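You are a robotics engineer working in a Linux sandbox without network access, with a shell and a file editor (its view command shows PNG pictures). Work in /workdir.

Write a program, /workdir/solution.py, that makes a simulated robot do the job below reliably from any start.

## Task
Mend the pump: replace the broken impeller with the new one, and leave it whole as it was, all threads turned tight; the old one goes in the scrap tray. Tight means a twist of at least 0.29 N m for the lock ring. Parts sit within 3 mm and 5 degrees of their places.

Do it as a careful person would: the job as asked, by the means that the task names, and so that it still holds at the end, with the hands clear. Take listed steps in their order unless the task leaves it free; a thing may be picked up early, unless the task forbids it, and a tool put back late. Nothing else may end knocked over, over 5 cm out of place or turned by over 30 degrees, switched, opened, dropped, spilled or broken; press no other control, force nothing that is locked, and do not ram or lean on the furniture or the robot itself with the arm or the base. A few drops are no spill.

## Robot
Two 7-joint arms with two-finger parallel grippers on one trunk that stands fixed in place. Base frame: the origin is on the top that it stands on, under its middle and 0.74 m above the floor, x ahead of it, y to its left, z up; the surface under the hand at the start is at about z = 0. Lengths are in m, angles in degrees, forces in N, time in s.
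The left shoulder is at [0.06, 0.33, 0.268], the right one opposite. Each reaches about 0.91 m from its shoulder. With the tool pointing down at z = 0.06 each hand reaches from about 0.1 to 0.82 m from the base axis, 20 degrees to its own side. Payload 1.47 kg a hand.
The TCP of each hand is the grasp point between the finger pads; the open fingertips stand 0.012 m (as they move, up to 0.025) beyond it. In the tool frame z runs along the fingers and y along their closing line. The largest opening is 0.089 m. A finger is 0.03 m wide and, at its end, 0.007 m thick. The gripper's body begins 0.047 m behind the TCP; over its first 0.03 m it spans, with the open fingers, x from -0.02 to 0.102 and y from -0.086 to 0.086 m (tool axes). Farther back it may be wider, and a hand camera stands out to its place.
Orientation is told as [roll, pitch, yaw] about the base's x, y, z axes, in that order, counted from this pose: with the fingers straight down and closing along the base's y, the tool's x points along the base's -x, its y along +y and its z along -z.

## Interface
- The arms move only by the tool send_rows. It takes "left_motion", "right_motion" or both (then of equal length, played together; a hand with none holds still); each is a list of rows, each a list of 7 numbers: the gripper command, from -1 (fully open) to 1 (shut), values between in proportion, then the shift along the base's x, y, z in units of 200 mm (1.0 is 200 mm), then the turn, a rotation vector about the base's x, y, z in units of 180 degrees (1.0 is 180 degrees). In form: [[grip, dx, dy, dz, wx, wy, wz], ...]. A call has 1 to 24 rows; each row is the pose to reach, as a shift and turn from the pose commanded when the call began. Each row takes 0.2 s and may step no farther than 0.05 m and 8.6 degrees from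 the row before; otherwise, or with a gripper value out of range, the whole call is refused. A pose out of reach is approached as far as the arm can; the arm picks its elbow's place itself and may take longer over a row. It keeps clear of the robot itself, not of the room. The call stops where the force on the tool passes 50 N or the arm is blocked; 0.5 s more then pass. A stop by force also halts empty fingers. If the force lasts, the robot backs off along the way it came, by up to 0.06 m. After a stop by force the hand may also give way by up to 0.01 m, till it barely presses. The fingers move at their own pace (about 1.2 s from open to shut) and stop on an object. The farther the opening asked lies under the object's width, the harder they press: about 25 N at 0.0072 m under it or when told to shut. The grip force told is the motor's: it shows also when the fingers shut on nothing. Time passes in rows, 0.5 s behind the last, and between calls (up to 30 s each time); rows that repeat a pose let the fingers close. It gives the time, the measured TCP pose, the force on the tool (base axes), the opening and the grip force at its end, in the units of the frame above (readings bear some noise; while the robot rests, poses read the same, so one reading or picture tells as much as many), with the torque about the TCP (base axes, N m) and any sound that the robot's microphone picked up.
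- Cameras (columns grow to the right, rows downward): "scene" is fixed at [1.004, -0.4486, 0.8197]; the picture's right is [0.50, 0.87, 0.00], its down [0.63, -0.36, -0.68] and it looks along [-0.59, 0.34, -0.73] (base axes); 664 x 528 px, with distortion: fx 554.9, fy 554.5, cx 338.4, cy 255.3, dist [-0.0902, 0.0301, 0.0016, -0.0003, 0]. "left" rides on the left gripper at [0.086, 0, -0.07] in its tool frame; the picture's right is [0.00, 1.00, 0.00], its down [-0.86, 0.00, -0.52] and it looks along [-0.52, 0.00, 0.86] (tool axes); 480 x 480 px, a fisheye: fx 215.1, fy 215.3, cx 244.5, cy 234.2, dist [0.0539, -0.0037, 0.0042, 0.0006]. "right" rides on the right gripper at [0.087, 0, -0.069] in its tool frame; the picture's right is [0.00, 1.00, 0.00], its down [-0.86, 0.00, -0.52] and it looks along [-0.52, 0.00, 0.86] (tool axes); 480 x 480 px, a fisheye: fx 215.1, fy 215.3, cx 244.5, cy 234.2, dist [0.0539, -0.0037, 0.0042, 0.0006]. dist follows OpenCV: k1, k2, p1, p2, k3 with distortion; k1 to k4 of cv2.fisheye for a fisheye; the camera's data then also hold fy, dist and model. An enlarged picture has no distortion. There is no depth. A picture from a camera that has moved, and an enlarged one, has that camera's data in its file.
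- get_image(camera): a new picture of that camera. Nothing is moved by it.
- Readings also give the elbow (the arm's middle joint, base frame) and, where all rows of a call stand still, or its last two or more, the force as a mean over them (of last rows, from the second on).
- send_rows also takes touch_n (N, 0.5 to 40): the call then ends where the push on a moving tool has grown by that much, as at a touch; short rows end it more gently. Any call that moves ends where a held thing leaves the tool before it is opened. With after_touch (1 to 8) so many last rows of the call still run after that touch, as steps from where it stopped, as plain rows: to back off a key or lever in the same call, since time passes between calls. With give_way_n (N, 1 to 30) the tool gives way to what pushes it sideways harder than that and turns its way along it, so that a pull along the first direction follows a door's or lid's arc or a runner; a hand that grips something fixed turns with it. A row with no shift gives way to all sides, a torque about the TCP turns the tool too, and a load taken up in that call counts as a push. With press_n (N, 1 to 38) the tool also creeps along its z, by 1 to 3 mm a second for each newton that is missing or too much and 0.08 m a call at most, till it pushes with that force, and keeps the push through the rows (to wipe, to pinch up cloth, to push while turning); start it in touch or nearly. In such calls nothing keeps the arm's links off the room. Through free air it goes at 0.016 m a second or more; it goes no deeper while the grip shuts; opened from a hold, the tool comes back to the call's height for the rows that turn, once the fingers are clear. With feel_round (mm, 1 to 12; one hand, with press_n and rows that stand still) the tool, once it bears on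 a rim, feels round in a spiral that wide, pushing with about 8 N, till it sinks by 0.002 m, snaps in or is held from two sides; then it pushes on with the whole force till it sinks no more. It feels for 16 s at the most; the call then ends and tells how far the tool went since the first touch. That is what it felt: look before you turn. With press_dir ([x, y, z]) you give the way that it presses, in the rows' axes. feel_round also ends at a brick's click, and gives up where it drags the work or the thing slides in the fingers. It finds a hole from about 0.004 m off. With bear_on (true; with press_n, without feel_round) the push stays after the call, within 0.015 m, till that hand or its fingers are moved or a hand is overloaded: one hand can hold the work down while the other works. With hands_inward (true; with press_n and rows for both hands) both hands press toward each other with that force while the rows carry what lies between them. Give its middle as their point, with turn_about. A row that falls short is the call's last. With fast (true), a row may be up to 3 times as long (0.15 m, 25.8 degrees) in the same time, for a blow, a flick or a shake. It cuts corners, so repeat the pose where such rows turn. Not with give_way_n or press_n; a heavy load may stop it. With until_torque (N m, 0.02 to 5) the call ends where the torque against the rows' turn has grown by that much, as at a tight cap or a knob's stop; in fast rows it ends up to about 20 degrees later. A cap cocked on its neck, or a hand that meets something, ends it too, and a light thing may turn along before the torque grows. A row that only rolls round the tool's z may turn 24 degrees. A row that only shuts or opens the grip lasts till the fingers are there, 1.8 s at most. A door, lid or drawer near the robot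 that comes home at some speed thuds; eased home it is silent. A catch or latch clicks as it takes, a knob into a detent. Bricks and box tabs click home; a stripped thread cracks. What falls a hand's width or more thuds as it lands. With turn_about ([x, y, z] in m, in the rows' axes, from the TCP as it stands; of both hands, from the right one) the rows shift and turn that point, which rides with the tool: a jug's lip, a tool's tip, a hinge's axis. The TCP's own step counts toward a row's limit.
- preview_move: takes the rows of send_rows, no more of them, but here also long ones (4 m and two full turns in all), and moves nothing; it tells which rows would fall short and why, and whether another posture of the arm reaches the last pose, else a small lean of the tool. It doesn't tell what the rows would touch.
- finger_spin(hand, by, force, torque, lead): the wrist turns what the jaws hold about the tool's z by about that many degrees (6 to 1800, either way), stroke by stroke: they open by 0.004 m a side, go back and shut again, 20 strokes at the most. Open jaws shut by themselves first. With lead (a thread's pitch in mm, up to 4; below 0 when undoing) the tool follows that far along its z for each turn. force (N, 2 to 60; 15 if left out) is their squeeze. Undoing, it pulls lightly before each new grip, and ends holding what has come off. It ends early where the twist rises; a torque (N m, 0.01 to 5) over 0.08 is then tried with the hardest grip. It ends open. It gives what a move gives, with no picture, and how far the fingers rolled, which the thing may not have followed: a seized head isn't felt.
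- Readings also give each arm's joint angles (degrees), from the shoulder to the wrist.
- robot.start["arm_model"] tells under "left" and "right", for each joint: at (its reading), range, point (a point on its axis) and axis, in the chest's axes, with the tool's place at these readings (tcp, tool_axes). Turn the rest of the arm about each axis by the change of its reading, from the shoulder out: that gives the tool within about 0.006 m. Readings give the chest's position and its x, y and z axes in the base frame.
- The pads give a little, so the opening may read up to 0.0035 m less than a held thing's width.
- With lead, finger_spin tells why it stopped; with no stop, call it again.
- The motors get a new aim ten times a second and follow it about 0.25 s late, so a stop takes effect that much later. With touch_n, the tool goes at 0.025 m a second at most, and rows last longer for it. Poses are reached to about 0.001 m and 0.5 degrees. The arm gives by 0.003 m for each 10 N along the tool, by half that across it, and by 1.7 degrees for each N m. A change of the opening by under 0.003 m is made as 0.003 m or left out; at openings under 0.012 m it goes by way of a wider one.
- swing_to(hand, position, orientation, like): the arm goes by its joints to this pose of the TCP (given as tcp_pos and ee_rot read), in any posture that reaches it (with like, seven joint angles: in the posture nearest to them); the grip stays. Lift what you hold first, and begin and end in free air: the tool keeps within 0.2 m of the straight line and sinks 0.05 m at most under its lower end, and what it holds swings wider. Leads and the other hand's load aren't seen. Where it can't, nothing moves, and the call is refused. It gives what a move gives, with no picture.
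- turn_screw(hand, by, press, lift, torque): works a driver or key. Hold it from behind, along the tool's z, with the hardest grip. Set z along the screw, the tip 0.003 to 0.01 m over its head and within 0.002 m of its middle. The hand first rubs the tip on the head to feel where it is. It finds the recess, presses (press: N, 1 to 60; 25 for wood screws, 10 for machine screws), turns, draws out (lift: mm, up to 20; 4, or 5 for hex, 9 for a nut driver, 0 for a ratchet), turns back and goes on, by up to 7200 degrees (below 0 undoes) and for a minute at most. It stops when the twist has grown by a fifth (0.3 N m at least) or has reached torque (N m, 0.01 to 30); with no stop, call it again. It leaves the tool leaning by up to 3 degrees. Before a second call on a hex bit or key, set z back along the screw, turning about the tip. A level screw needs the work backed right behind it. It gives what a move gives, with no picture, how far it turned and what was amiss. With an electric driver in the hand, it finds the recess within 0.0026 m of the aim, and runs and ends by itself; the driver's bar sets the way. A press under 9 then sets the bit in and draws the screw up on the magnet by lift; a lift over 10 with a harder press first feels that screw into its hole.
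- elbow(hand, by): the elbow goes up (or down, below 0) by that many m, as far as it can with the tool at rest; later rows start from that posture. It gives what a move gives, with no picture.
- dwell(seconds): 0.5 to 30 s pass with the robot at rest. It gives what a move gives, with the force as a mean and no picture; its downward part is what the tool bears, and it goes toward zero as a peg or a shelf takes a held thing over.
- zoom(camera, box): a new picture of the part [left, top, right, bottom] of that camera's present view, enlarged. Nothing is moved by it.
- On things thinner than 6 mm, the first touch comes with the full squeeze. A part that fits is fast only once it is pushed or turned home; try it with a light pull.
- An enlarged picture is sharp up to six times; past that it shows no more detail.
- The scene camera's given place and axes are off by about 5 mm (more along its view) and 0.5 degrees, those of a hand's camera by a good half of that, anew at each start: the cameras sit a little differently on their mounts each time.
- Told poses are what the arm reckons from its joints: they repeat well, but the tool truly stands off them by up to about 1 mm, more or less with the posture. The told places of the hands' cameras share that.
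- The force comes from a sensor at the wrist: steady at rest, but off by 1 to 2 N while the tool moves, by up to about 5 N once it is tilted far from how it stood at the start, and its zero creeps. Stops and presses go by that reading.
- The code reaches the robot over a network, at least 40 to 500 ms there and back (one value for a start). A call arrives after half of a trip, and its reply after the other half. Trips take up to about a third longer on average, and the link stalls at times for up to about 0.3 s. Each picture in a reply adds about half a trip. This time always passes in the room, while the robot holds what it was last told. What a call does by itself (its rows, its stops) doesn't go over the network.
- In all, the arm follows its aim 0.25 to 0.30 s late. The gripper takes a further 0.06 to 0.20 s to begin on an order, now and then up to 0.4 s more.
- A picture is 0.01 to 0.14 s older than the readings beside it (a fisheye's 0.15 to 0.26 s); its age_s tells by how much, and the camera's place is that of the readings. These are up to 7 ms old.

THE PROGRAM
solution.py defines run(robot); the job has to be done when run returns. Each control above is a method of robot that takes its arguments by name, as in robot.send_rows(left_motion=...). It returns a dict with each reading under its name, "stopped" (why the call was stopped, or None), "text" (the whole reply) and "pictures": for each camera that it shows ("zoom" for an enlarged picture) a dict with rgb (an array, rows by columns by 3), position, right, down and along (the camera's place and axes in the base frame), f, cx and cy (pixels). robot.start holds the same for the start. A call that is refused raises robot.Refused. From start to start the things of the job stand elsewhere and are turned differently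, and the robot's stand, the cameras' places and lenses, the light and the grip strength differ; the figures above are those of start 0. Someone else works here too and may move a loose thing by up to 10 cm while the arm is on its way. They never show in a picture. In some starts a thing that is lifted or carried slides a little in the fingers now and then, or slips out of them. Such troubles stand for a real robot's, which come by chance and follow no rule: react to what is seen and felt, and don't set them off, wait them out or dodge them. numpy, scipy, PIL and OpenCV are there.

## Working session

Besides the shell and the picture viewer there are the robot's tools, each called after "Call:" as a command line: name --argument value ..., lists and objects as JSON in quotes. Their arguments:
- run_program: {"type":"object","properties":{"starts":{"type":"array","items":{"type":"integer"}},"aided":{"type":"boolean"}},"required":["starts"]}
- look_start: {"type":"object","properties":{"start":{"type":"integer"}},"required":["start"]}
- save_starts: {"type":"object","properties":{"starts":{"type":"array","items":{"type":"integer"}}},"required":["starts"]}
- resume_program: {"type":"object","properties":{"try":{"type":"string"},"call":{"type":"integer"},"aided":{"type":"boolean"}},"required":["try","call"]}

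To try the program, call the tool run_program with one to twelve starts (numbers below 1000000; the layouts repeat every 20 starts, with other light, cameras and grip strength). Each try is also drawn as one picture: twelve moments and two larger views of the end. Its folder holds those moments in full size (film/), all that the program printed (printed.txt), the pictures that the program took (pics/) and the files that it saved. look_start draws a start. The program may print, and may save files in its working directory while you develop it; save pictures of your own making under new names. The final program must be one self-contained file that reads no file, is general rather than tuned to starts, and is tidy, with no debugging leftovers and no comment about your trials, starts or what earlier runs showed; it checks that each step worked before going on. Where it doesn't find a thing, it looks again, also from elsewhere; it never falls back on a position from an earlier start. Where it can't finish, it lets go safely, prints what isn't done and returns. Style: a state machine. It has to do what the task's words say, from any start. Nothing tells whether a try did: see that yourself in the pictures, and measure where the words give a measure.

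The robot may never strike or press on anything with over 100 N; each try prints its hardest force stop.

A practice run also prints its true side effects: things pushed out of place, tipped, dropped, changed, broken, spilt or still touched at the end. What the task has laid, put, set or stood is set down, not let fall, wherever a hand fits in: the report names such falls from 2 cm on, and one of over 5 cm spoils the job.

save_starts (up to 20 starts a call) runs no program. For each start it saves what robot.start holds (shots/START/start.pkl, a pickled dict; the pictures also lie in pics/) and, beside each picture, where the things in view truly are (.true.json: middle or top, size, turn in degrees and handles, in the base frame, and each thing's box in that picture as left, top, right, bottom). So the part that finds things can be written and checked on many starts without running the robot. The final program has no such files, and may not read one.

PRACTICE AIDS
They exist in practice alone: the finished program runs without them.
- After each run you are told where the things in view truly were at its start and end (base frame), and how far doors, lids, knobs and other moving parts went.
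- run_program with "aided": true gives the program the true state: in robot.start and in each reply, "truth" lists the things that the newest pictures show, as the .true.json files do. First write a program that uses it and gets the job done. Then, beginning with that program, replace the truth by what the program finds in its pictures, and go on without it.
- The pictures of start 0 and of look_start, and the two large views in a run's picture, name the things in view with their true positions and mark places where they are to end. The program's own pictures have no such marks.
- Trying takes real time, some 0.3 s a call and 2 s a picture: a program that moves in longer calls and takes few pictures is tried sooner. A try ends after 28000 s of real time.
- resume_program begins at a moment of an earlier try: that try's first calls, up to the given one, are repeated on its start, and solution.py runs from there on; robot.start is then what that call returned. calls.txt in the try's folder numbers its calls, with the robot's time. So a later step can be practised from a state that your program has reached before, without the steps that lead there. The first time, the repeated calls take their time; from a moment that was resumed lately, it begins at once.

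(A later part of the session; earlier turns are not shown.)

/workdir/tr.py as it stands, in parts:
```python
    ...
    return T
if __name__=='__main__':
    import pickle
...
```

View /workdir/view/scenes2.png

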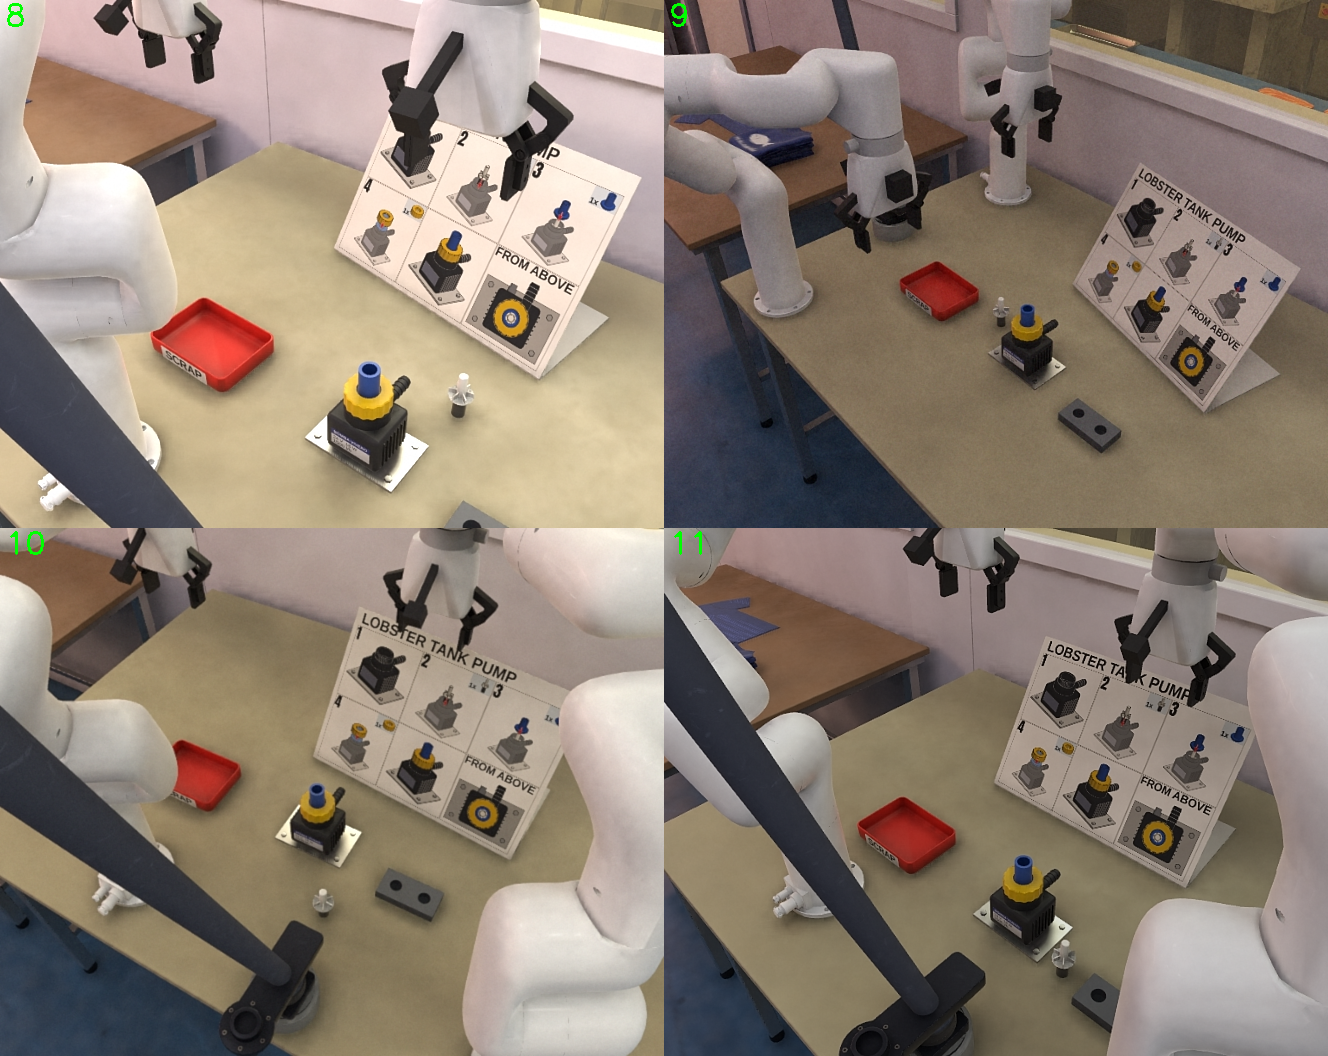

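View /workdir/view/scenes3.png

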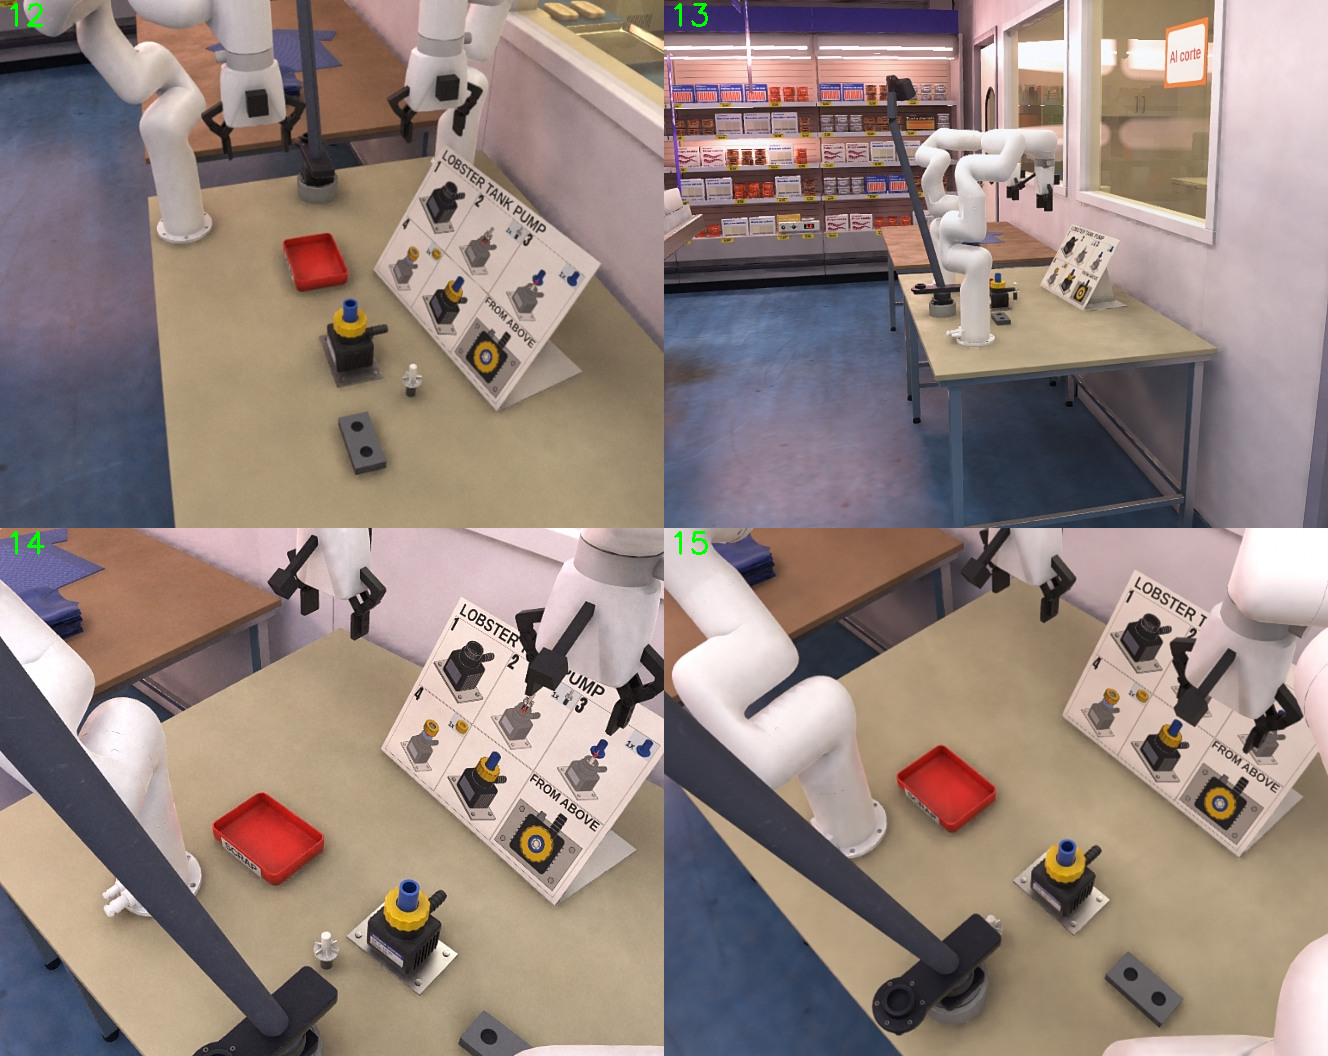

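View /workdir/view/scenes4.png

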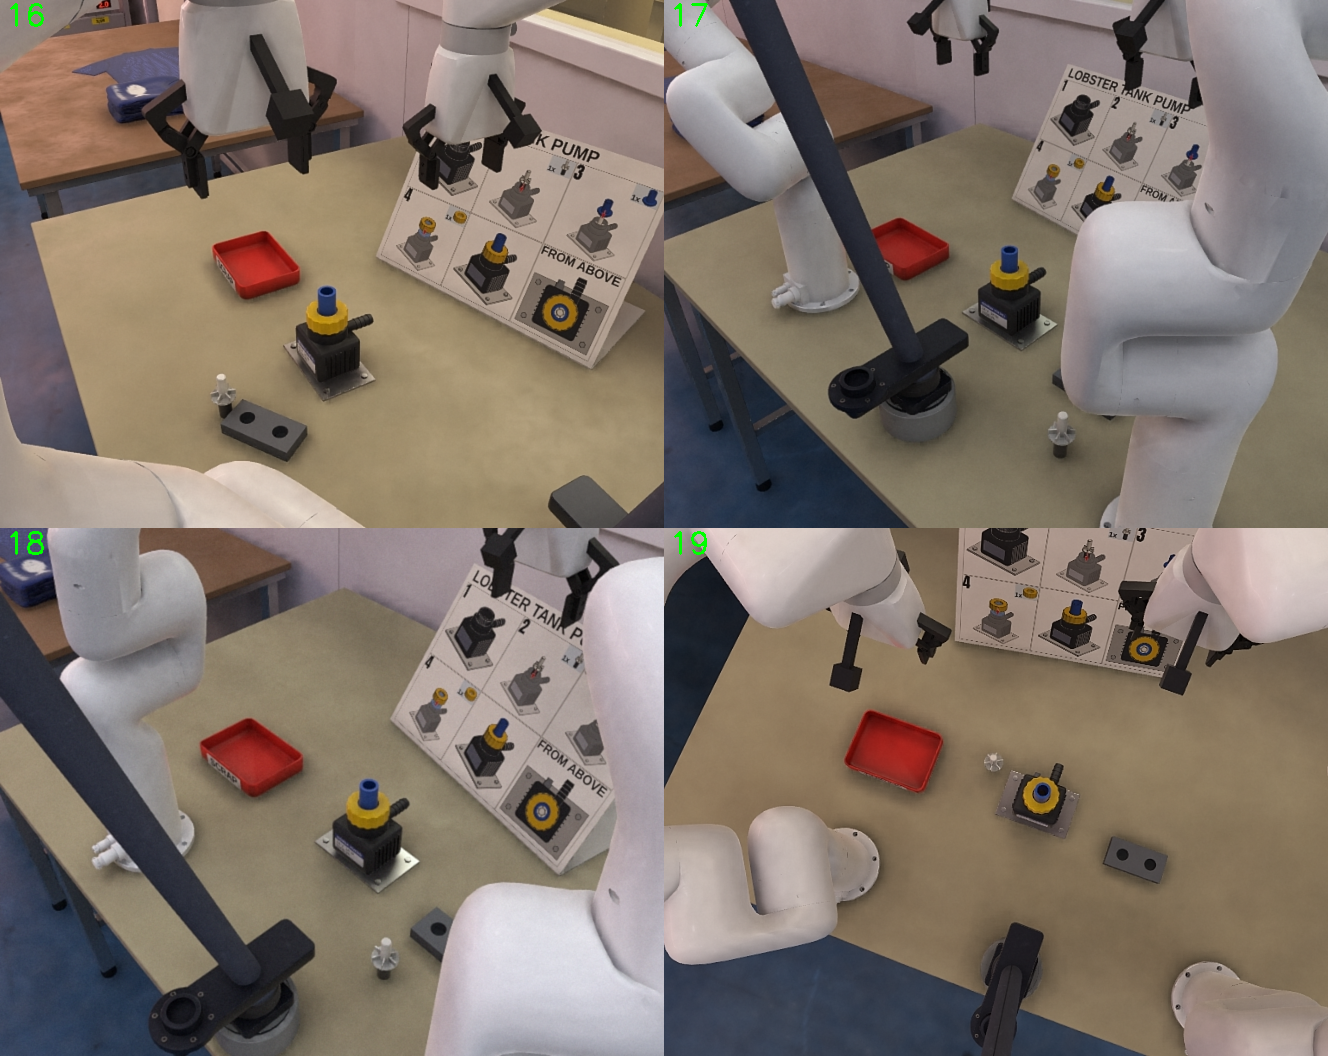

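```bash
cd /workdir; cat > solution.py <<'E'
import numpy as np, cv2
def run(robot):
    def save(n,r,c='zoom'):
        p=r['pictures'][c]
        print(n,{k:(v.shape if k=='rgb' else v) for k,v in p.items()})
        cv2.imwrite(n+'.png',p['rgb'][...,::-1])
    print(robot.start.get('truth'))
    r=robot.zoom(camera='scene',box=[410,160,664,420]); save('z_leaf',r); print(r['text']); print(r.keys())
    r=robot.zoom(camera='scene',box=[290,270,410,420]); save('z_pump',r)
    r=robot.zoom(camera='scene',box=[355,360,440,450]); save('z_imp',r)
    r=robot.zoom(camera='scene',box=[530,170,664,310]); save('z_l2',r)
    r=robot.zoom(camera='scene',box=[480,360,640,500]); save('z_l3',r)
    r=robot.zoom(camera='right',box=[180,100,300,220]); save('z_r',r)
    r=robot.get_image(camera='right'); print(r['text'], r['pictures'].keys())
    r=robot.send_rows(right_motion=[[-1,0,0,0.05,0,0,0]]); print(r['text'], r['pictures'].keys(), r.keys())
    r=robot.preview_move(right_motion=[[-1,0,0,-1.0,0,0,0],[-1,0,0,-1.0,0,0,0.9],[-1,3,0,-1.0,0,0,0.9]]); print({k:v for k,v in r.items() if k!='pictures'})
    r=robot.dwell(seconds=0.5); print(r['text'], r['pictures'].keys())
E
```

```text
(no output)
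```

Call:
run_program --starts '[3]' --aided true

```text
start 3: the program ran to its end; ended at 3 s after 10 calls; force stops 0; side effects: none; picture: runs/002_start3/film.png
truly, at the start (base frame, m): new impeller middle [0.34, 0.059, 0.035], turned 92.0 degrees; pump cover middle [0.275, 0.15, 0.108], turned -90.0 degrees; lock ring middle [0.275, 0.15, 0.089], turned -90.0 degrees; pump scrap top [0.275, 0.42, 0.004], turned -90.0 degrees; scrap tray middle [0.275, 0.42, 0.015], turned -90.0 degrees; leaflet middle [0.54, 0.147, 0.133], turned -75.0 degrees; impeller holder middle [0.24, -0.04, 0.009], turned -90.0 degrees
truly, at the end (base frame, m): new impeller middle [0.34, 0.059, 0.035], turned 92.0 degrees; pump cover middle [0.275, 0.15, 0.108], turned -90.0 degrees; lock ring middle [0.275, 0.15, 0.089], turned -90.0 degrees; broken impeller middle [0.275, 0.15, 0.075], turned -90.0 degrees; pump scrap top [0.275, 0.42, 0.004], turned -90.0 degrees; scrap tray middle [0.275, 0.42, 0.015], turned -90.0 degrees; leaflet middle [0.54, 0.147, 0.133], turned -75.0 degrees; impeller holder middle [0.24, -0.04, 0.009], turned -90.0 degrees
os', 'right_ee_rot', 'right_wrist_force', 'right_wrist_torque', 'right_finger_gap', 'right_finger_force', 'right_joint angles', 'right_elbow', "right joints allow a turn about the tool's z of", 'chest position', 'chest axes', 'truth', 'pictures'])
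{'stopped': None, 'text': 'right hand would fall short: row 2, 3 (row 2: joint 7 at its end (1 is at the shoulder); short by 0.0 m and 58.0 degrees; no clear posture reaches the last pose from here)', 'right hand would fall short': 'row 2, 3 (row 2: joint 7 at its end (1 is at the shoulder); short by 0.0 m and 58.0 degrees; no clear posture reaches the last pose from here)', 'truth': [{'name': 'new impeller', 'centre': [0.34, 0.059, 0.035], 'size': [0.033, 0.033, 0.069], 'yaw': 92.0, 'tilt': 0, 'foot_top_z': [0.0, 0.069]}, {'name': 'pump cover', 'centre': [0.275, 0.15, 0.108], 'size': [0.046, 0.046, 0.046], 'yaw': -90.0, 'tilt': 0, 'foot_top_z': [0.085, 0.131]}, {'name': 'lock ring', 'centre': [0.275, 0.15, 0.089], 'size': [0.058, 0.058, 0.02], 'yaw': -90.0, 'tilt': 0, 'foot_top_z': [0.079, 0.099]}, {'name': 'broken impeller', 'centre': [0.275, 0.15, 0.075], 'size': [0.033, 0.033, 0.069], 'yaw': -90.0, 'tilt': 0, 'foot_top_z': [0.04, 0.109]}, {'name': 'pump scrap', 'top': [0.275, 0.42, 0.004], 'size': [0.136, 0.096], 'yaw': -90.0}, {'name': 'scrap tray', 'centre': [0.275, 0.42, 0.015], 'size': [0.15, 0.11, 0.03], 'yaw': -90.0, 'tilt': 0, 'foot_top_z': [0.0, 0.03]}, {'name': 'leaflet', 'centre': [0.54, 0.147, 0.133], 'size': [0.42, 0.193, 0.265], 'yaw': -75.0, 'tilt': 0, 'foot_top_z': [0.0, 0.265]}, {'name': 'impeller holder', 'centre': [0.24, -0.04, 0.009], 'size': [0.1, 0.05, 0.018], 'yaw': -90.0, 'tilt': 0, 'foot_top_z': [0.0, 0.018]}]}
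t: 2.6
left_tcp_pos: [0.3485, 0.401, 0.3492]
left_ee_rot: [0.0, 0.0, 0.0]
left_wrist_force: [0.0, 0.1, -0.1]
left_mean force: [0.01, 0.03, 0.03]
left_wrist_torque: [-0.01, -0.01, 0.0]
left_finger_gap: 0.0888
left_finger_force: 0.1
left_joint angles: [-47.3, -39.0, 22.3, 127.8, 13.9, 89.1, 150.2]
left_elbow: [-0.0251, 0.2089, 0.5261]
right_tcp_pos: [0.3164, 0.0507, 0.3975]
right_ee_rot: [0.0, 0.0, -0.1]
right_wrist_force: [-0.2, 0.0, -0.1]
right_mean force: [-0.16, -0.05, -0.07]
right_wrist_torque: [0.01, -0.03, -0.01]
right_finger_gap: 0.0888
right_finger_force: 0.1
right_joint angles: [51.6, -2.2, 4.3, 91.5, 0.1, 90.7, -124.0]
right_elbow: [0.0829, -0.295, 0.5631]
chest position: [-0.0, -0.0, 0.2679]
chest axes: [[1.0, 0.0, 0.0], [0.0, 1.0, 0.0], [0.0, 0.0, 1.0]] dict_keys([])
```

```bash
cd /workdir; ls -R runs/002_start3; cat runs/002_start3/calls.txt; cut -c1-600 runs/002_start3/printed.txt | sed -n 2,60p
```

```text
runs/002_start3:
calls.txt
film
film.png
pics
printed.txt
solution.py
z_imp.png
z_l2.png
z_l3.png
z_leaf.png
z_pump.png
z_r.png

runs/002_start3/film:
00_0s.png
01_0s.png
02_0s.png
03_0s.png
04_0s.png
05_0s.png
06_3s.png
07_3s.png
08_3s.png
09_3s.png
10_3s.png
11_3s.png

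runs/002_start3/pics:
000_left.json
000_left.png
000_right.json
000_right.png
000_scene.json
000_scene.png
001_zoom.json
001_zoom.png
002_zoom.json
002_zoom.png
003_zoom.json
003_zoom.png
004_zoom.json
004_zoom.png
005_zoom.json
005_zoom.png
006_zoom.json
006_zoom.png
007_right.json
007_right.png
1 0.1 s zoom
2 0.2 s zoom
3 0.3 s zoom
4 0.4 s zoom
5 0.5 s zoom
6 0.6 s zoom
7 0.7 s get_image
8 1.5 s send_rows
9 1.6 s preview_move
10 2.6 s dwell
z_leaf {'position': array([ 0.2964, -0.5625,  0.3978]), 'right': array([0.9993, 0.0385, 0.    ]), 'down': array([ 0.0113, -0.2924, -0.9562]), 'along': array([-0.0368,  0.9555, -0.2926]), 'f': 1253.1, 'cx': -41.6, 'cy': 192.2, 'age_s': 0.107, 'rgb': (524, 664, 3)}
1.96 times; it has an f, cx and cy of its own
dict_keys(['stopped', 'text', '1.96 times; it has an f, cx and cy of its own', 'truth', 'pictures'])
z_pump {'position': array([ 0.2964, -0.5625,  0.3978]), 'right': array([0.9993, 0.0385, 0.    ]), 'down': array([ 0.0113, -0.2924, -0.9562]), 'along': array([-0.0368,  0.9555, -0.2926]), 'f': 2216.9, 'cx': 291.3, 'cy': -51.1, 'age_s': 0.117, 'rgb': (524, 664, 3)}
z_imp {'position': array([ 0.2964, -0.5625,  0.3978]), 'right': array([0.9993, 0.0385, 0.    ]), 'down': array([ 0.0113, -0.2924, -0.9562]), 'along': array([-0.0368,  0.9555, -0.2926]), 'f': 3656.5, 'cx': -8.8, 'cy': -600.3, 'age_s': 0.103, 'rgb': (524, 664, 3)}
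z_l2 {'position': array([ 0.2964, -0.5625,  0.3978]), 'right': array([0.9993, 0.0385, 0.    ]), 'down': array([ 0.0113, -0.2924, -0.9562]), 'along': array([-0.0368,  0.9555, -0.2926]), 'f': 2333.3, 'cx': -629.6, 'cy': 320.1, 'age_s': 0.104, 'rgb': (524, 664, 3)}
z_l3 {'position': array([ 0.2964, -0.5625,  0.3978]), 'right': array([0.9993, 0.0385, 0.    ]), 'down': array([ 0.0113, -0.2924, -0.9562]), 'along': array([-0.0368,  0.9555, -0.2926]), 'f': 2283.7, 'cx': -477.7, 'cy': -376.2, 'age_s': 0.104, 'rgb': (524, 664, 3)}
z_r {'position': array([0.2306, 0.0512, 0.4571]), 'right': array([1.e-03, 1.e+00, 5.e-04]), 'down': array([ 0.8557, -0.0011,  0.5175]), 'along': array([ 5.175e-01, -1.000e-04, -8.557e-01]), 'f': 732.4, 'cx': 258.4, 'cy': 528.3, 'age_s': 0.246, 'rgb': (480, 480, 3)}
taken dict_keys(['right'])
t: 1.5
left_tcp_pos: [0.3485, 0.401, 0.3492]
left_ee_rot: [0.0, 0.0, 0.0]
left_wrist_force: [0.1, 0.1, 0.3]
left_wrist_torque: [-0.02, 0.02, 0.0]
left_finger_gap: 0.0888
left_finger_force: 0.1
left_joint angles: [-47.3, -39.0, 22.3, 127.8, 13.9, 89.1, 150.2]
left_elbow: [-0.0251, 0.2089, 0.5261]
right_tcp_pos: [0.3164, 0.0506, 0.3972]
right_ee_rot: [0.0, 0.0, -0.1]
right_wrist_force: [-0.2, 0.0, 0.0]
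right_wrist_torque: [0.02, -0.02, -0.01]
right_finger_gap: 0.0888
right_finger_force: 0.1
right_joint angles: [51.6, -2.1, 4.3, 91.5, 0.1, 90.7, -124.0]
right_elbow: [0.0829, -0.295, 0.5631]
right joints allow a turn about the tool's z of: [300.0, -50.0]
chest position: [-0.0, -0.0, 0.2679]
chest axes: [[1.0, 0.0, 0.0], [0.0, 1.0, 0.0], [0.0, 0.0, 1.0]] dict_keys([]) dict_keys(['stopped', 'text', 't', 'left_tcp_pos', 'left_ee_rot', 'left_wrist_force', 'left_wrist_torque', 'left_finger_gap', 'left_finger_force', 'left_joint angles', 'left_elbow', 'right_tcp_pos', 'right_ee_rot', 'right_wrist_force', 'right_wrist_torque', 'right_finger_gap', 'right_finger_force', 'right_joint angles', 'right_elbow', "right joints allow a turn about the tool's z of", 'chest position', 'chest axes', 'truth', 'pictures'])
{'stopped': None, 'text': 'right hand would fall short: row 2, 3 (row 2: joint 7 at its end (1 is at the shoulder); short by 0.0 m and 58.0 degrees; no clear posture reaches the last pose from here)', 'right hand would fall short': 'row 2, 3 (row 2: joint 7 at its end (1 is at the shoulder); short by 0.0 m and 58.0 degrees; no clear posture reaches the last pose from here)', 'truth': [{'name': 'new impeller', 'centre': [0.34, 0.059, 0.035], 'size': [0.033, 0.033, 0.069], 'yaw': 92.0, 'tilt': 0, 'foot_top_z': [0.0, 0.069]}, {'name': 'pump cover', 'centre': [0.275, 0.15, 0.108], 'size': [0.046, 
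t: 2.6
left_tcp_pos: [0.3485, 0.401, 0.3492]
left_ee_rot: [0.0, 0.0, 0.0]
left_wrist_force: [0.0, 0.1, -0.1]
left_mean force: [0.01, 0.03, 0.03]
left_wrist_torque: [-0.01, -0.01, 0.0]
left_finger_gap: 0.0888
left_finger_force: 0.1
left_joint angles: [-47.3, -39.0, 22.3, 127.8, 13.9, 89.1, 150.2]
left_elbow: [-0.0251, 0.2089, 0.5261]
right_tcp_pos: [0.3164, 0.0507, 0.3975]
right_ee_rot: [0.0, 0.0, -0.1]
right_wrist_force: [-0.2, 0.0, -0.1]
right_mean force: [-0.16, -0.05, -0.07]
right_wrist_torque: [0.01, -0.03, -0.01]
right_finger_gap: 0.0888
right_finger_force: 0.1
right_joint angles: [51.6, -2.2, 4.3, 91.5, 0.1, 90.7, -124.0]
right_elbow: [0.0829, -0.295, 0.5631]
chest position: [-0.0, -0.0, 0.2679]
chest axes: [[1.0, 0.0, 0.0], [0.0, 1.0, 0.0], [0.0, 0.0, 1.0]] dict_keys([])
```

```bash
cd /workdir; python3 -c "
import cv2,numpy as np
ims=[cv2.imread(f'runs/002_start3/{n}.png') for n in ['z_leaf','z_l2','z_pump','z_imp']]
cv2.imwrite('view/a.png',np.vstack([np.hstack(ims[:2]),np.hstack(ims[2:])]))
"
```

```text
(no output)
```

View /workdir/view/a.png

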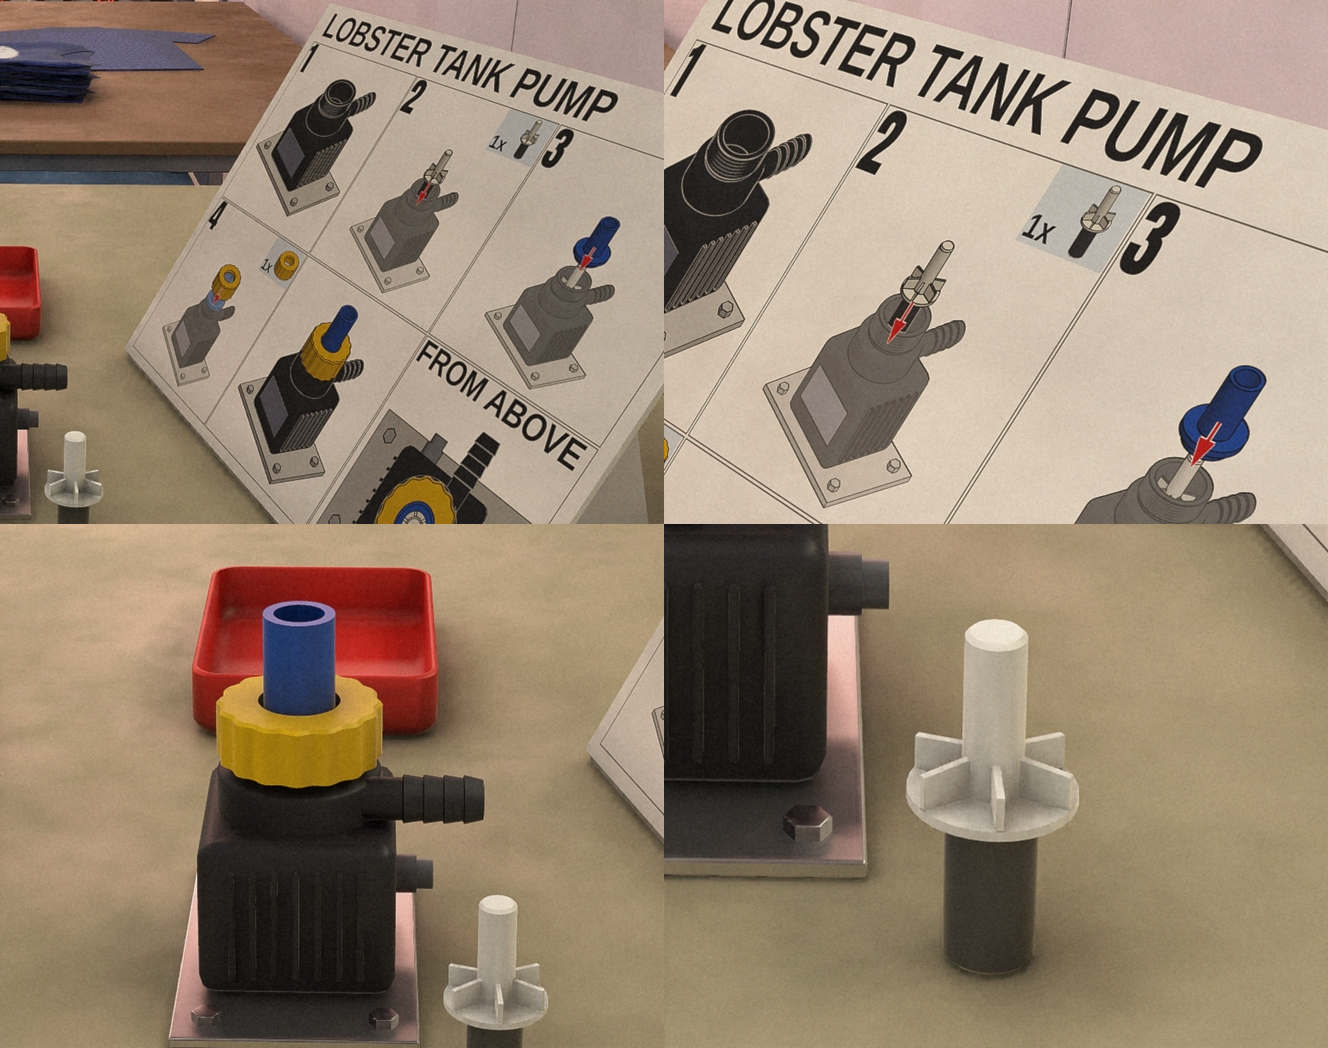

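```bash
cd /workdir; cat > lib0.py <<'E'
import numpy as np, cv2, math
from scipy.spatial.transform import Rotation as Rot
R0=np.diag([-1.,1,-1])
SH={'left':np.array([.06,.33]),'right':np.array([.06,-.33])}
def Rz(d): return Rot.from_euler('z',d,degrees=True).as_matrix()
def gcmd(w): return float(np.clip(1-2*w/0.089,-1,1))
class Arm:
    def __init__(s,robot,side):
        s.r=robot; s.side=side; s.last=robot.start; s.g=-1.
        if s.last[side+'_finger_force']>5: s.g=1.
    def upd(s,r):
        if s.side+'_tcp_pos' in r: s.last=r
        return r
    def get(s,k): return s.last[s.side+'_'+k]
    @property
    def p(s): return np.array(s.get('tcp_pos'))
    @property
    def R(s): return Rot.from_euler('xyz',s.get('ee_rot'),degrees=True).as_matrix()@R0
    @property
    def yaw(s): return s.get('ee_rot')[2]
    def az(s,p): d=np.array(p[:2])-SH[s.side]; return math.degrees(math.atan2(d[1],d[0]))
    def send(s,rows,**k):
        return s.upd(s.r.send_rows(**{s.side+'_motion':[[float(v) for v in r] for r in rows]},**k))
    def show(s,tag):
        print(f"{tag:14s} t{s.last['t']} p{s.get('tcp_pos')} r{s.get('ee_rot')} F{s.get('wrist_force')} T{s.get('wrist_torque')} gap{s.get('finger_gap')} ff{s.get('finger_force')} j7 {s.get('joint angles')[6]} stop={s.last['stopped']}",
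          [l for l in s.last['text'].split('\n') if not l.startswith(('left_','right_','chest','t:','left joints','right joints'))])
    def turn_to(s,yaw):
        j7=s.get('joint angles')[6]; sg=1 if s.side=='left' else -1
        d=(yaw-s.yaw+180)%360-180
        return min([d,d-360,d+360],key=lambda x:abs(j7+sg*x))
    def move(s,p,yaw=None,step=.03,trim=True,**k):
        p=np.array(p,float); p0=s.p; dy=0
        if yaw is not None:
            j7=s.get('joint angles')[6]; sg=1 if s.side=='left' else -1
            d=(yaw-s.yaw+180)%360-180; da=s.az(p)-s.az(p0)
            dy=min([d,d-360,d+360],key=lambda x:abs(j7+sg*(x-da)))
        n=max(1,math.ceil(np.linalg.norm(p-p0)/step),math.ceil(abs(dy)/8))
        done=0
        while done<n:
            m=min(23,n-done)
            rows=[[s.g,*((p-p0)*(i+1)/n/.2),0,0,dy*(i+1)/n/180] for i in range(m)]
            rows.append(rows[-1])
            r=s.send(rows,**k); done+=m
            if r['stopped']: return r
        if trim and not k:
            Rt=Rz(s.yaw if yaw is None else yaw)@R0
            e=p-s.p; w=Rot.from_matrix(Rt@s.R.T).as_rotvec(degrees=True)
            if (np.linalg.norm(e)>.0003 or np.linalg.norm(w)>.2) and np.linalg.norm(e)<.02 and np.linalg.norm(w)<8:
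                r=s.send([[s.g,*(e/.2),*(w/180)]]*2)
        return r
    def rel(s,d,n=1,dyaw=0,**k):
        return s.send([[s.g,*(np.array(d)*(i+1)/n/.2),0,0,dyaw*(i+1)/n/180] for i in range(n)],**k)
    def grip(s,w):
        s.g=gcmd(w); return s.send([[s.g,0,0,0,0,0,0]]*2)
def tru(r,name):
    for t in r['truth']:
        if t['name']==name: return t
def zoom_at(robot,cam,P,half,pic=None):
    pic=pic or robot.get_image(camera=cam)['pictures'][cam]
    d=np.array(P)-pic['position']; v=np.array([d@pic['right'],d@pic['down'],d@pic['along']])
    K=np.array([[pic['f'],0,pic['cx']],[0,pic['fy'],pic['cy']],[0,0,1]])
    if pic['model']=='fisheye': u=cv2.fisheye.projectPoints(v.reshape(1,1,3),np.zeros(3),np.zeros(3),K,np.array(pic['dist']))[0].ravel()
    else: u=cv2.projectPoints(v.reshape(1,1,3),np.zeros(3),np.zeros(3),K,np.array(pic['dist']))[0].ravel()
    h=half*pic['f']/np.linalg.norm(d)
    return robot.zoom(camera=cam,box=[int(u[0]-h),int(u[1]-h),int(u[0]+h),int(u[1]+h)])
E
cat > e1.py <<'E'
def run(robot):
    a=Arm(robot,'left'); sc=robot.start['pictures']['scene']
    c=np.array(tru(robot.start,'lock ring')['centre'][:2])
    def st(r):
        print('   ',[(t['name'],t['centre'],t['yaw'],t['tilt']) for t in r['truth'] if t['name'] in('lock ring','pump cover','broken impeller')])
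    a.move([*c,.25],90); a.show('above')
    a.move([*c,.16],90); a.show('above')
    zoom_at(robot,'left',[*c,.1],.05)
    a.grip(.075); a.show('open')
    a.move([*c,.102],90); a.show('down')
    a.grip(0); a.show('shut')
    zoom_at(robot,'scene',[*c,.1],.07,sc)
    robot.get_image(camera='left')
    for i in range(6):
        r=a.rel([0,0,0],2,dyaw=10); a.show('turn'); st(r)
    for i in range(5):
        r=a.upd(robot.finger_spin(hand='left',by=-180,lead=-3,force=25)); a.show('spin'); st(r)
        if a.get('finger_force')>5: break
    r=zoom_at(robot,'scene',[*c,.1],.07,sc); st(r)
E
cat lib0.py e1.py > solution.py
```

```text
(no output)
```

Call:
run_program --starts '[3]' --aided true

```text
start 3: the program ran to its end; ended at 152 s after 23 calls; force stops 0; side effects: none; picture: runs/003_start3/film.png
truly, at the start (base frame, m): new impeller middle [0.34, 0.059, 0.035], turned 92.0 degrees; pump cover middle [0.275, 0.15, 0.108], turned -90.0 degrees; lock ring middle [0.275, 0.15, 0.089], turned -90.0 degrees; pump scrap top [0.275, 0.42, 0.004], turned -90.0 degrees; scrap tray middle [0.275, 0.42, 0.015], turned -90.0 degrees; leaflet middle [0.54, 0.147, 0.133], turned -75.0 degrees; impeller holder middle [0.24, -0.04, 0.009], turned -90.0 degrees
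truly, at the end (base frame, m): new impeller middle [0.34, 0.059, 0.035], turned 92.0 degrees; pump cover middle [0.275, 0.15, 0.108], turned -90.0 degrees; lock ring middle [0.275, 0.15, 0.094], turned 153.0 degrees; impeller holder middle [0.24, -0.04, 0.009], turned -90.0 degrees; leaflet middle [0.54, 0.147, 0.133], turned -75.0 degrees; scrap tray middle [0.275, 0.42, 0.015], turned -90.0 degrees
89], -70.0, 0)]
turn           t19.6 p[0.275, 0.15, 0.1023] r[0.1, -0.3, 120.0] F[-8.6, 1.5, 5.2] T[0.13, -0.27, -0.06] gap0.058 ff27.2 j7 -45.6 stop=None []
    [('pump cover', [0.275, 0.15, 0.108], -90.0, 0), ('lock ring', [0.275, 0.15, 0.089], -60.0, 0)]
turn           t20.6 p[0.2751, 0.15, 0.1022] r[0.3, -0.2, 130.0] F[-7.7, -0.8, 2.3] T[0.11, -0.21, -0.05] gap0.058 ff27.7 j7 -37.7 stop=None []
    [('pump cover', [0.275, 0.15, 0.108], -90.0, 0), ('lock ring', [0.275, 0.15, 0.089], -50.0, 0)]
turn           t21.6 p[0.2752, 0.15, 0.1022] r[0.3, -0.4, 140.0] F[-5.7, 0.0, 0.8] T[-0.29, 0.14, -0.04] gap0.058 ff27.0 j7 -28.6 stop=None []
    [('pump cover', [0.275, 0.15, 0.108], -90.0, 0), ('lock ring', [0.275, 0.15, 0.089], -40.0, 0)]
turn           t22.6 p[0.2751, 0.1501, 0.1023] r[0.2, -0.2, 150.0] F[-4.2, -0.1, -0.3] T[-0.2, 0.31, 0.02] gap0.058 ff27.7 j7 -19.9 stop=None []
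    [('pump cover', [0.275, 0.15, 0.108], -90.0, 0), ('lock ring', [0.275, 0.15, 0.089], -30.0, 0)]
spin           t32.9 p[0.275, 0.1503, 0.103] r[-0.3, 0.4, -29.5] F[-0.3, -0.1, 0.0] T[0.03, -0.05, -0.01] gap0.072 ff0.0 j7 143.7 stop=None ['fingers rolled: -180.0', 'strokes: 2']
    [('pump cover', [0.275, 0.15, 0.108], -90.0, 0), ('lock ring', [0.275, 0.15, 0.09], 150.0, 0)]
spin           t62.0 p[0.275, 0.1499, 0.1037] r[-0.2, 0.1, -29.2] F[0.0, 0.1, 0.2] T[-0.02, -0.01, 0.0] gap0.072 ff0.0 j7 147.7 stop=None ['fingers rolled: -180.0', 'strokes: 3']
    [('pump cover', [0.275, 0.15, 0.108], -90.0, 0), ('lock ring', [0.275, 0.15, 0.091], -30.0, 0)]
spin           t91.3 p[0.275, 0.1506, 0.1051] r[-1.9, 0.1, -29.1] F[0.0, 0.3, 0.0] T[-0.04, -0.01, -0.01] gap0.072 ff0.1 j7 149.6 stop=None ['fingers rolled: -180.0', 'strokes: 3']
    [('pump cover', [0.275, 0.15, 0.108], -90.0, 0), ('lock ring', [0.275, 0.15, 0.092], 150.0, 0)]
spin           t121.5 p[0.2756, 0.1505, 0.1059] r[-2.7, 0.2, -28.7] F[-0.2, 0.2, 0.0] T[-0.03, -0.04, -0.01] gap0.0725 ff0.0 j7 152.0 stop=None ['fingers rolled: -180.0', 'strokes: 3']
    [('pump cover', [0.275, 0.15, 0.108], -90.0, 0), ('lock ring', [0.275, 0.15, 0.093], -29.0, 0)]
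spin           t151.7 p[0.275, 0.1506, 0.1071] r[-2.3, 0.3, -28.0] F[-0.3, 0.5, -0.3] T[-0.08, -0.04, -0.01] gap0.0725 ff0.1 j7 155.1 stop=None ['fingers rolled: -180.0', 'strokes: 3']
    [('pump cover', [0.275, 0.15, 0.108], -90.0, 0), ('lock ring', [0.275, 0.15, 0.094], 153.0, 0)]
    [('pump cover', [0.275, 0.15, 0.108], -90.0, 0), ('lock ring', [0.275, 0.15, 0.094], 153.0, 0)]
```

```bash
cd /workdir; head -8 runs/003_start3/printed.txt; ls runs/003_start3/pics; python3 -c "
import cv2,numpy as np,glob
ims=[cv2.resize(cv2.imread(f),None,fx=1,fy=1) for f in sorted(glob.glob('runs/003_start3/pics/00[1-9]*.png'))]
H=528
ims=[cv2.copyMakeBorder(i,0,H-i.shape[0],0,664-i.shape[1],0) for i in ims]
while len(ims)%2: ims.append(ims[0]*0)
cv2.imwrite('view/a.png',np.vstack([np.hstack(ims[i:i+2]) for i in range(0,len(ims),2)]))
"
```

```text
above          t8.0 p[0.2785, 0.1626, 0.2548] r[-0.1, -0.2, 103.7] F[-0.3, 0.2, -0.1] T[-0.03, -0.04, 0.0] gap0.0888 ff0.1 j7 -39.1 stop=None ['left hand out of reach, approached as far as the arm can: row 10 (row 10: the arm would meet the other arm; short by 0.006 m and 6.0 degrees)']
above          t9.6 p[0.2774, 0.1603, 0.2316] r[0.1, 0.2, 100.5] F[0.0, 0.1, -0.3] T[-0.01, 0.0, 0.0] gap0.0888 ff0.0 j7 -58.3 stop=None ['left hand out of reach, approached as far as the arm can: row 2 (row 2: the arm would meet the other arm; short by 0.024 m and 3.0 degrees)']
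open           t11.2 p[0.2774, 0.1603, 0.2316] r[0.1, 0.2, 100.5] F[-0.2, 0.3, 0.0] T[-0.05, -0.03, 0.0] gap0.0748 ff0.1 j7 -58.3 stop=None []
down           t14.3 p[0.2757, 0.1498, 0.1017] r[0.1, -0.3, 89.9] F[-0.1, 0.2, 0.2] T[-0.03, -0.02, 0.0] gap0.0748 ff0.0 j7 -71.7 stop=None []
shut           t16.4 p[0.2749, 0.1499, 0.1022] r[0.1, -0.3, 89.9] F[-7.8, 2.3, 6.7] T[-0.08, -0.22, -0.1] gap0.058 ff27.6 j7 -71.7 stop=None []
turn           t17.6 p[0.275, 0.15, 0.1022] r[0.1, -0.3, 99.9] F[-6.5, 0.2, 2.8] T[0.16, -0.04, -0.08] gap0.058 ff27.1 j7 -63.3 stop=None []
    [('pump cover', [0.275, 0.15, 0.108], -90.0, 0), ('lock ring', [0.275, 0.15, 0.089], -80.0, 0)]
turn           t18.6 p[0.275, 0.15, 0.1022] r[0.2, -0.4, 109.9] F[-6.5, 1.7, 4.1] T[-0.06, -0.12, 0.03] gap0.058 ff27.2 j7 -54.4 stop=None []
000_left.json
000_left.png
000_right.json
000_right.png
000_scene.json
000_scene.png
005_left.json
005_left.png
006_zoom.json
006_zoom.png
013_zoom.json
013_zoom.png
014_left.json
014_left.png
032_zoom.json
032_zoom.png
```

View /workdir/view/a.png

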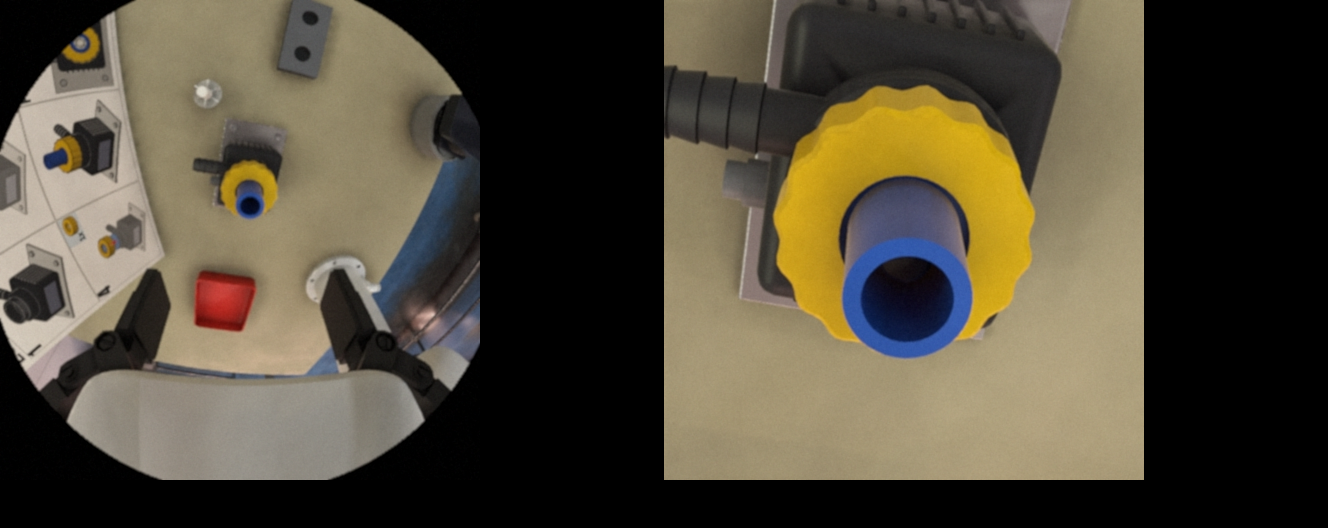

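```bash
cd /workdir; cat > mont.py <<'E'
import cv2,numpy as np,sys,os
def mont(ims,out='view/a.png',cols=3,W=440,labels=None):
    L=[]
    for k,i in enumerate(ims):
        lab=labels[k] if labels else ''
        if isinstance(i,str): lab=lab or os.path.basename(i)[:-4]; i=cv2.imread(i)
        s=W/max(i.shape[:2]); i=cv2.resize(i,None,fx=s,fy=s,interpolation=cv2.INTER_AREA if s<1 else cv2.INTER_CUBIC)
        i=cv2.copyMakeBorder(i,0,max(0,W-i.shape[0]),0,max(0,W-i.shape[1]),0)[:W,:W].copy()
        cv2.putText(i,lab,(3,14),0,.45,(0,255,0),1); L.append(i)
    while len(L)%cols: L.append(L[0]*0)
    cv2.imwrite(out,np.vstack([np.hstack(L[i:i+cols]) for i in range(0,len(L),cols)]))
if __name__=='__main__':
    a=sys.argv[1:]; cols=3;W=440
    if a[0].isdigit(): cols=int(a[0]);W=int(a[1]);a=a[2:]
    mont(a,cols=cols,W=W)
E
python3 mont.py runs/003_start3/pics/01[34]*.png runs/003_start3/pics/032*.png
```

```text
(no output)
```

View /workdir/view/a.png

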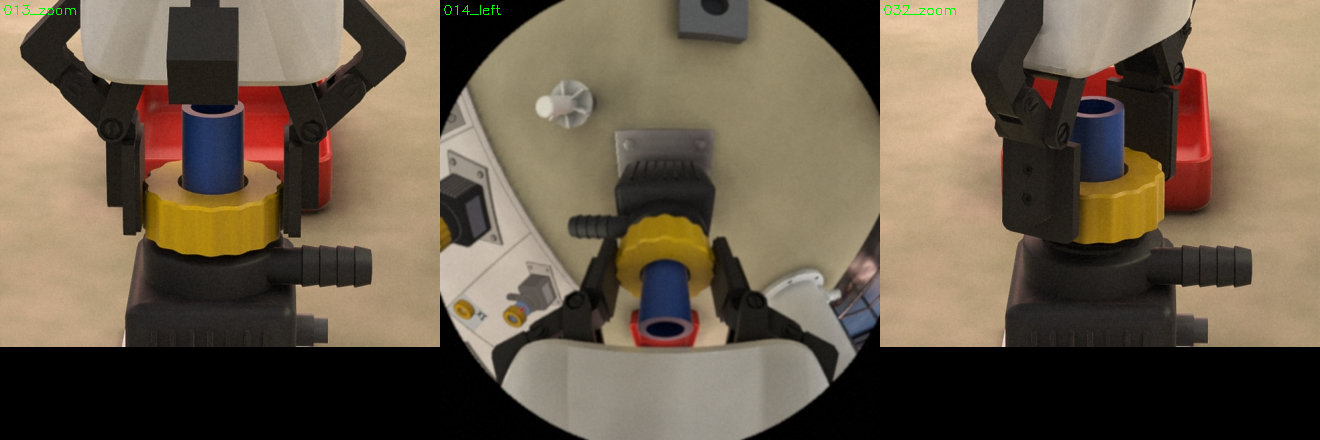

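```bash
cd /workdir; cat > e1.py <<'E'
def run(robot):
    b=Arm(robot,'right'); b.move([.3,-.35,.36],0)
    a=Arm(robot,'left'); sc=robot.start['pictures']['scene']
    c=np.array(tru(robot.start,'lock ring')['centre'][:2])
    def st(r):
        print('   ',[(t['name'],t['centre'],t['yaw'],t['tilt']) for t in r['truth'] if t['name'] in('lock ring',)])
    a.move([*c,.25],0); a.show('above')
    a.grip(.075)
    a.move([*c,.103],0); a.show('down')
    for k in range(8):
        a.grip(0); a.show('shut')
        try:
            r=a.rel([0,0,.002*264/360],12,dyaw=264)
        except robot.Refused as e:
            print(e); r=a.rel([0,0,0],12,dyaw=264)
        a.show('turn'); st(r)
        z=a.p[2]
        r=a.rel([0,0,.003],3); a.show('pull'); st(r)
        if a.get('wrist_force')[2]>-3: break
        r=a.rel([0,0,-.003],3); a.show('back')
        a.grip(.072)
        a.rel([0,0,0],12,dyaw=-264); a.move([*c,z],0); a.show('reset')
    zoom_at(robot,'scene',[*c,.1],.07,sc)
    r=a.rel([0,0,.06],12); a.show('lift'); st(r)
    zoom_at(robot,'scene',[*c,.12],.07,sc)
    robot.get_image(camera='left')
E
cat lib0.py e1.py > solution.py
```

```text
(no output)
```

Call:
run_program --starts '[3]' --aided true

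```text
start 3: the program ran to its end; ended at 35 s after 15 calls; force stops 0; side effects: pump cover is still touched; picture: runs/004_start3/film.png
truly, at the start (base frame, m): new impeller middle [0.34, 0.059, 0.035], turned 92.0 degrees; pump cover middle [0.275, 0.15, 0.108], turned -90.0 degrees; lock ring middle [0.275, 0.15, 0.089], turned -90.0 degrees; pump scrap top [0.275, 0.42, 0.004], turned -90.0 degrees; scrap tray middle [0.275, 0.42, 0.015], turned -90.0 degrees; leaflet middle [0.54, 0.147, 0.133], turned -75.0 degrees; impeller holder middle [0.24, -0.04, 0.009], turned -90.0 degrees
truly, at the end (base frame, m): new impeller middle [0.34, 0.059, 0.035], turned 92.0 degrees; pump cover middle [0.275, 0.15, 0.108], turned -90.0 degrees; lock ring middle [0.275, 0.15, 0.09], turned 174.0 degrees; impeller holder middle [0.24, -0.04, 0.009], turned -90.0 degrees; leaflet middle [0.54, 0.147, 0.133], turned -75.0 degrees; scrap tray middle [0.275, 0.42, 0.015], turned -90.0 degrees
above          t22.2 p[0.2749, 0.1504, 0.2504] r[0.0, -0.1, 0.1] F[-0.2, 0.5, -0.2] T[-0.07, -0.03, 0.0] gap0.0888 ff0.0 j7 -126.0 stop=None []
down           t26.4 p[0.2747, 0.1501, 0.103] r[0.0, -0.1, 0.1] F[0.1, 0.3, 0.2] T[-0.04, 0.01, 0.0] gap0.0748 ff0.1 j7 -126.3 stop=None []
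shut           t28.5 p[0.2747, 0.15, 0.1031] r[-0.1, -0.1, -0.3] F[-0.4, 0.5, 0.2] T[-0.05, -0.04, 0.01] gap0.058 ff27.0 j7 -126.7 stop=None []
turn           t31.5 p[0.2751, 0.1501, 0.1044] r[-0.2, 0.1, -95.8] F[4.5, -2.5, -3.3] T[-0.05, 0.46, 0.04] gap0.058 ff27.7 j7 110.9 stop=None []
    [('lock ring', [0.275, 0.15, 0.09], 174.0, 0)]
pull           t32.7 p[0.2751, 0.1501, 0.1045] r[-0.1, 0.3, -96.1] F[-0.3, 0.3, -2.8] T[-0.18, -0.59, 0.02] gap0.058 ff27.3 j7 111.9 stop=None []
    [('lock ring', [0.275, 0.15, 0.09], 174.0, 0)]
lift           t34.9 p[0.2746, 0.15, 0.1425] r[-0.1, 0.2, -96.1] F[-0.2, 0.0, -0.3] T[-0.01, -0.04, -0.01] gap0.0248 ff14.3 j7 111.4 stop=stopped in row 8 (left hand): the held thing left the tool; the commanded pose is now the measured one ['stopped in row 8 (left hand): the held thing left the tool; the commanded pose is now the measured one']
    [('lock ring', [0.275, 0.15, 0.09], 174.0, 0)]
```

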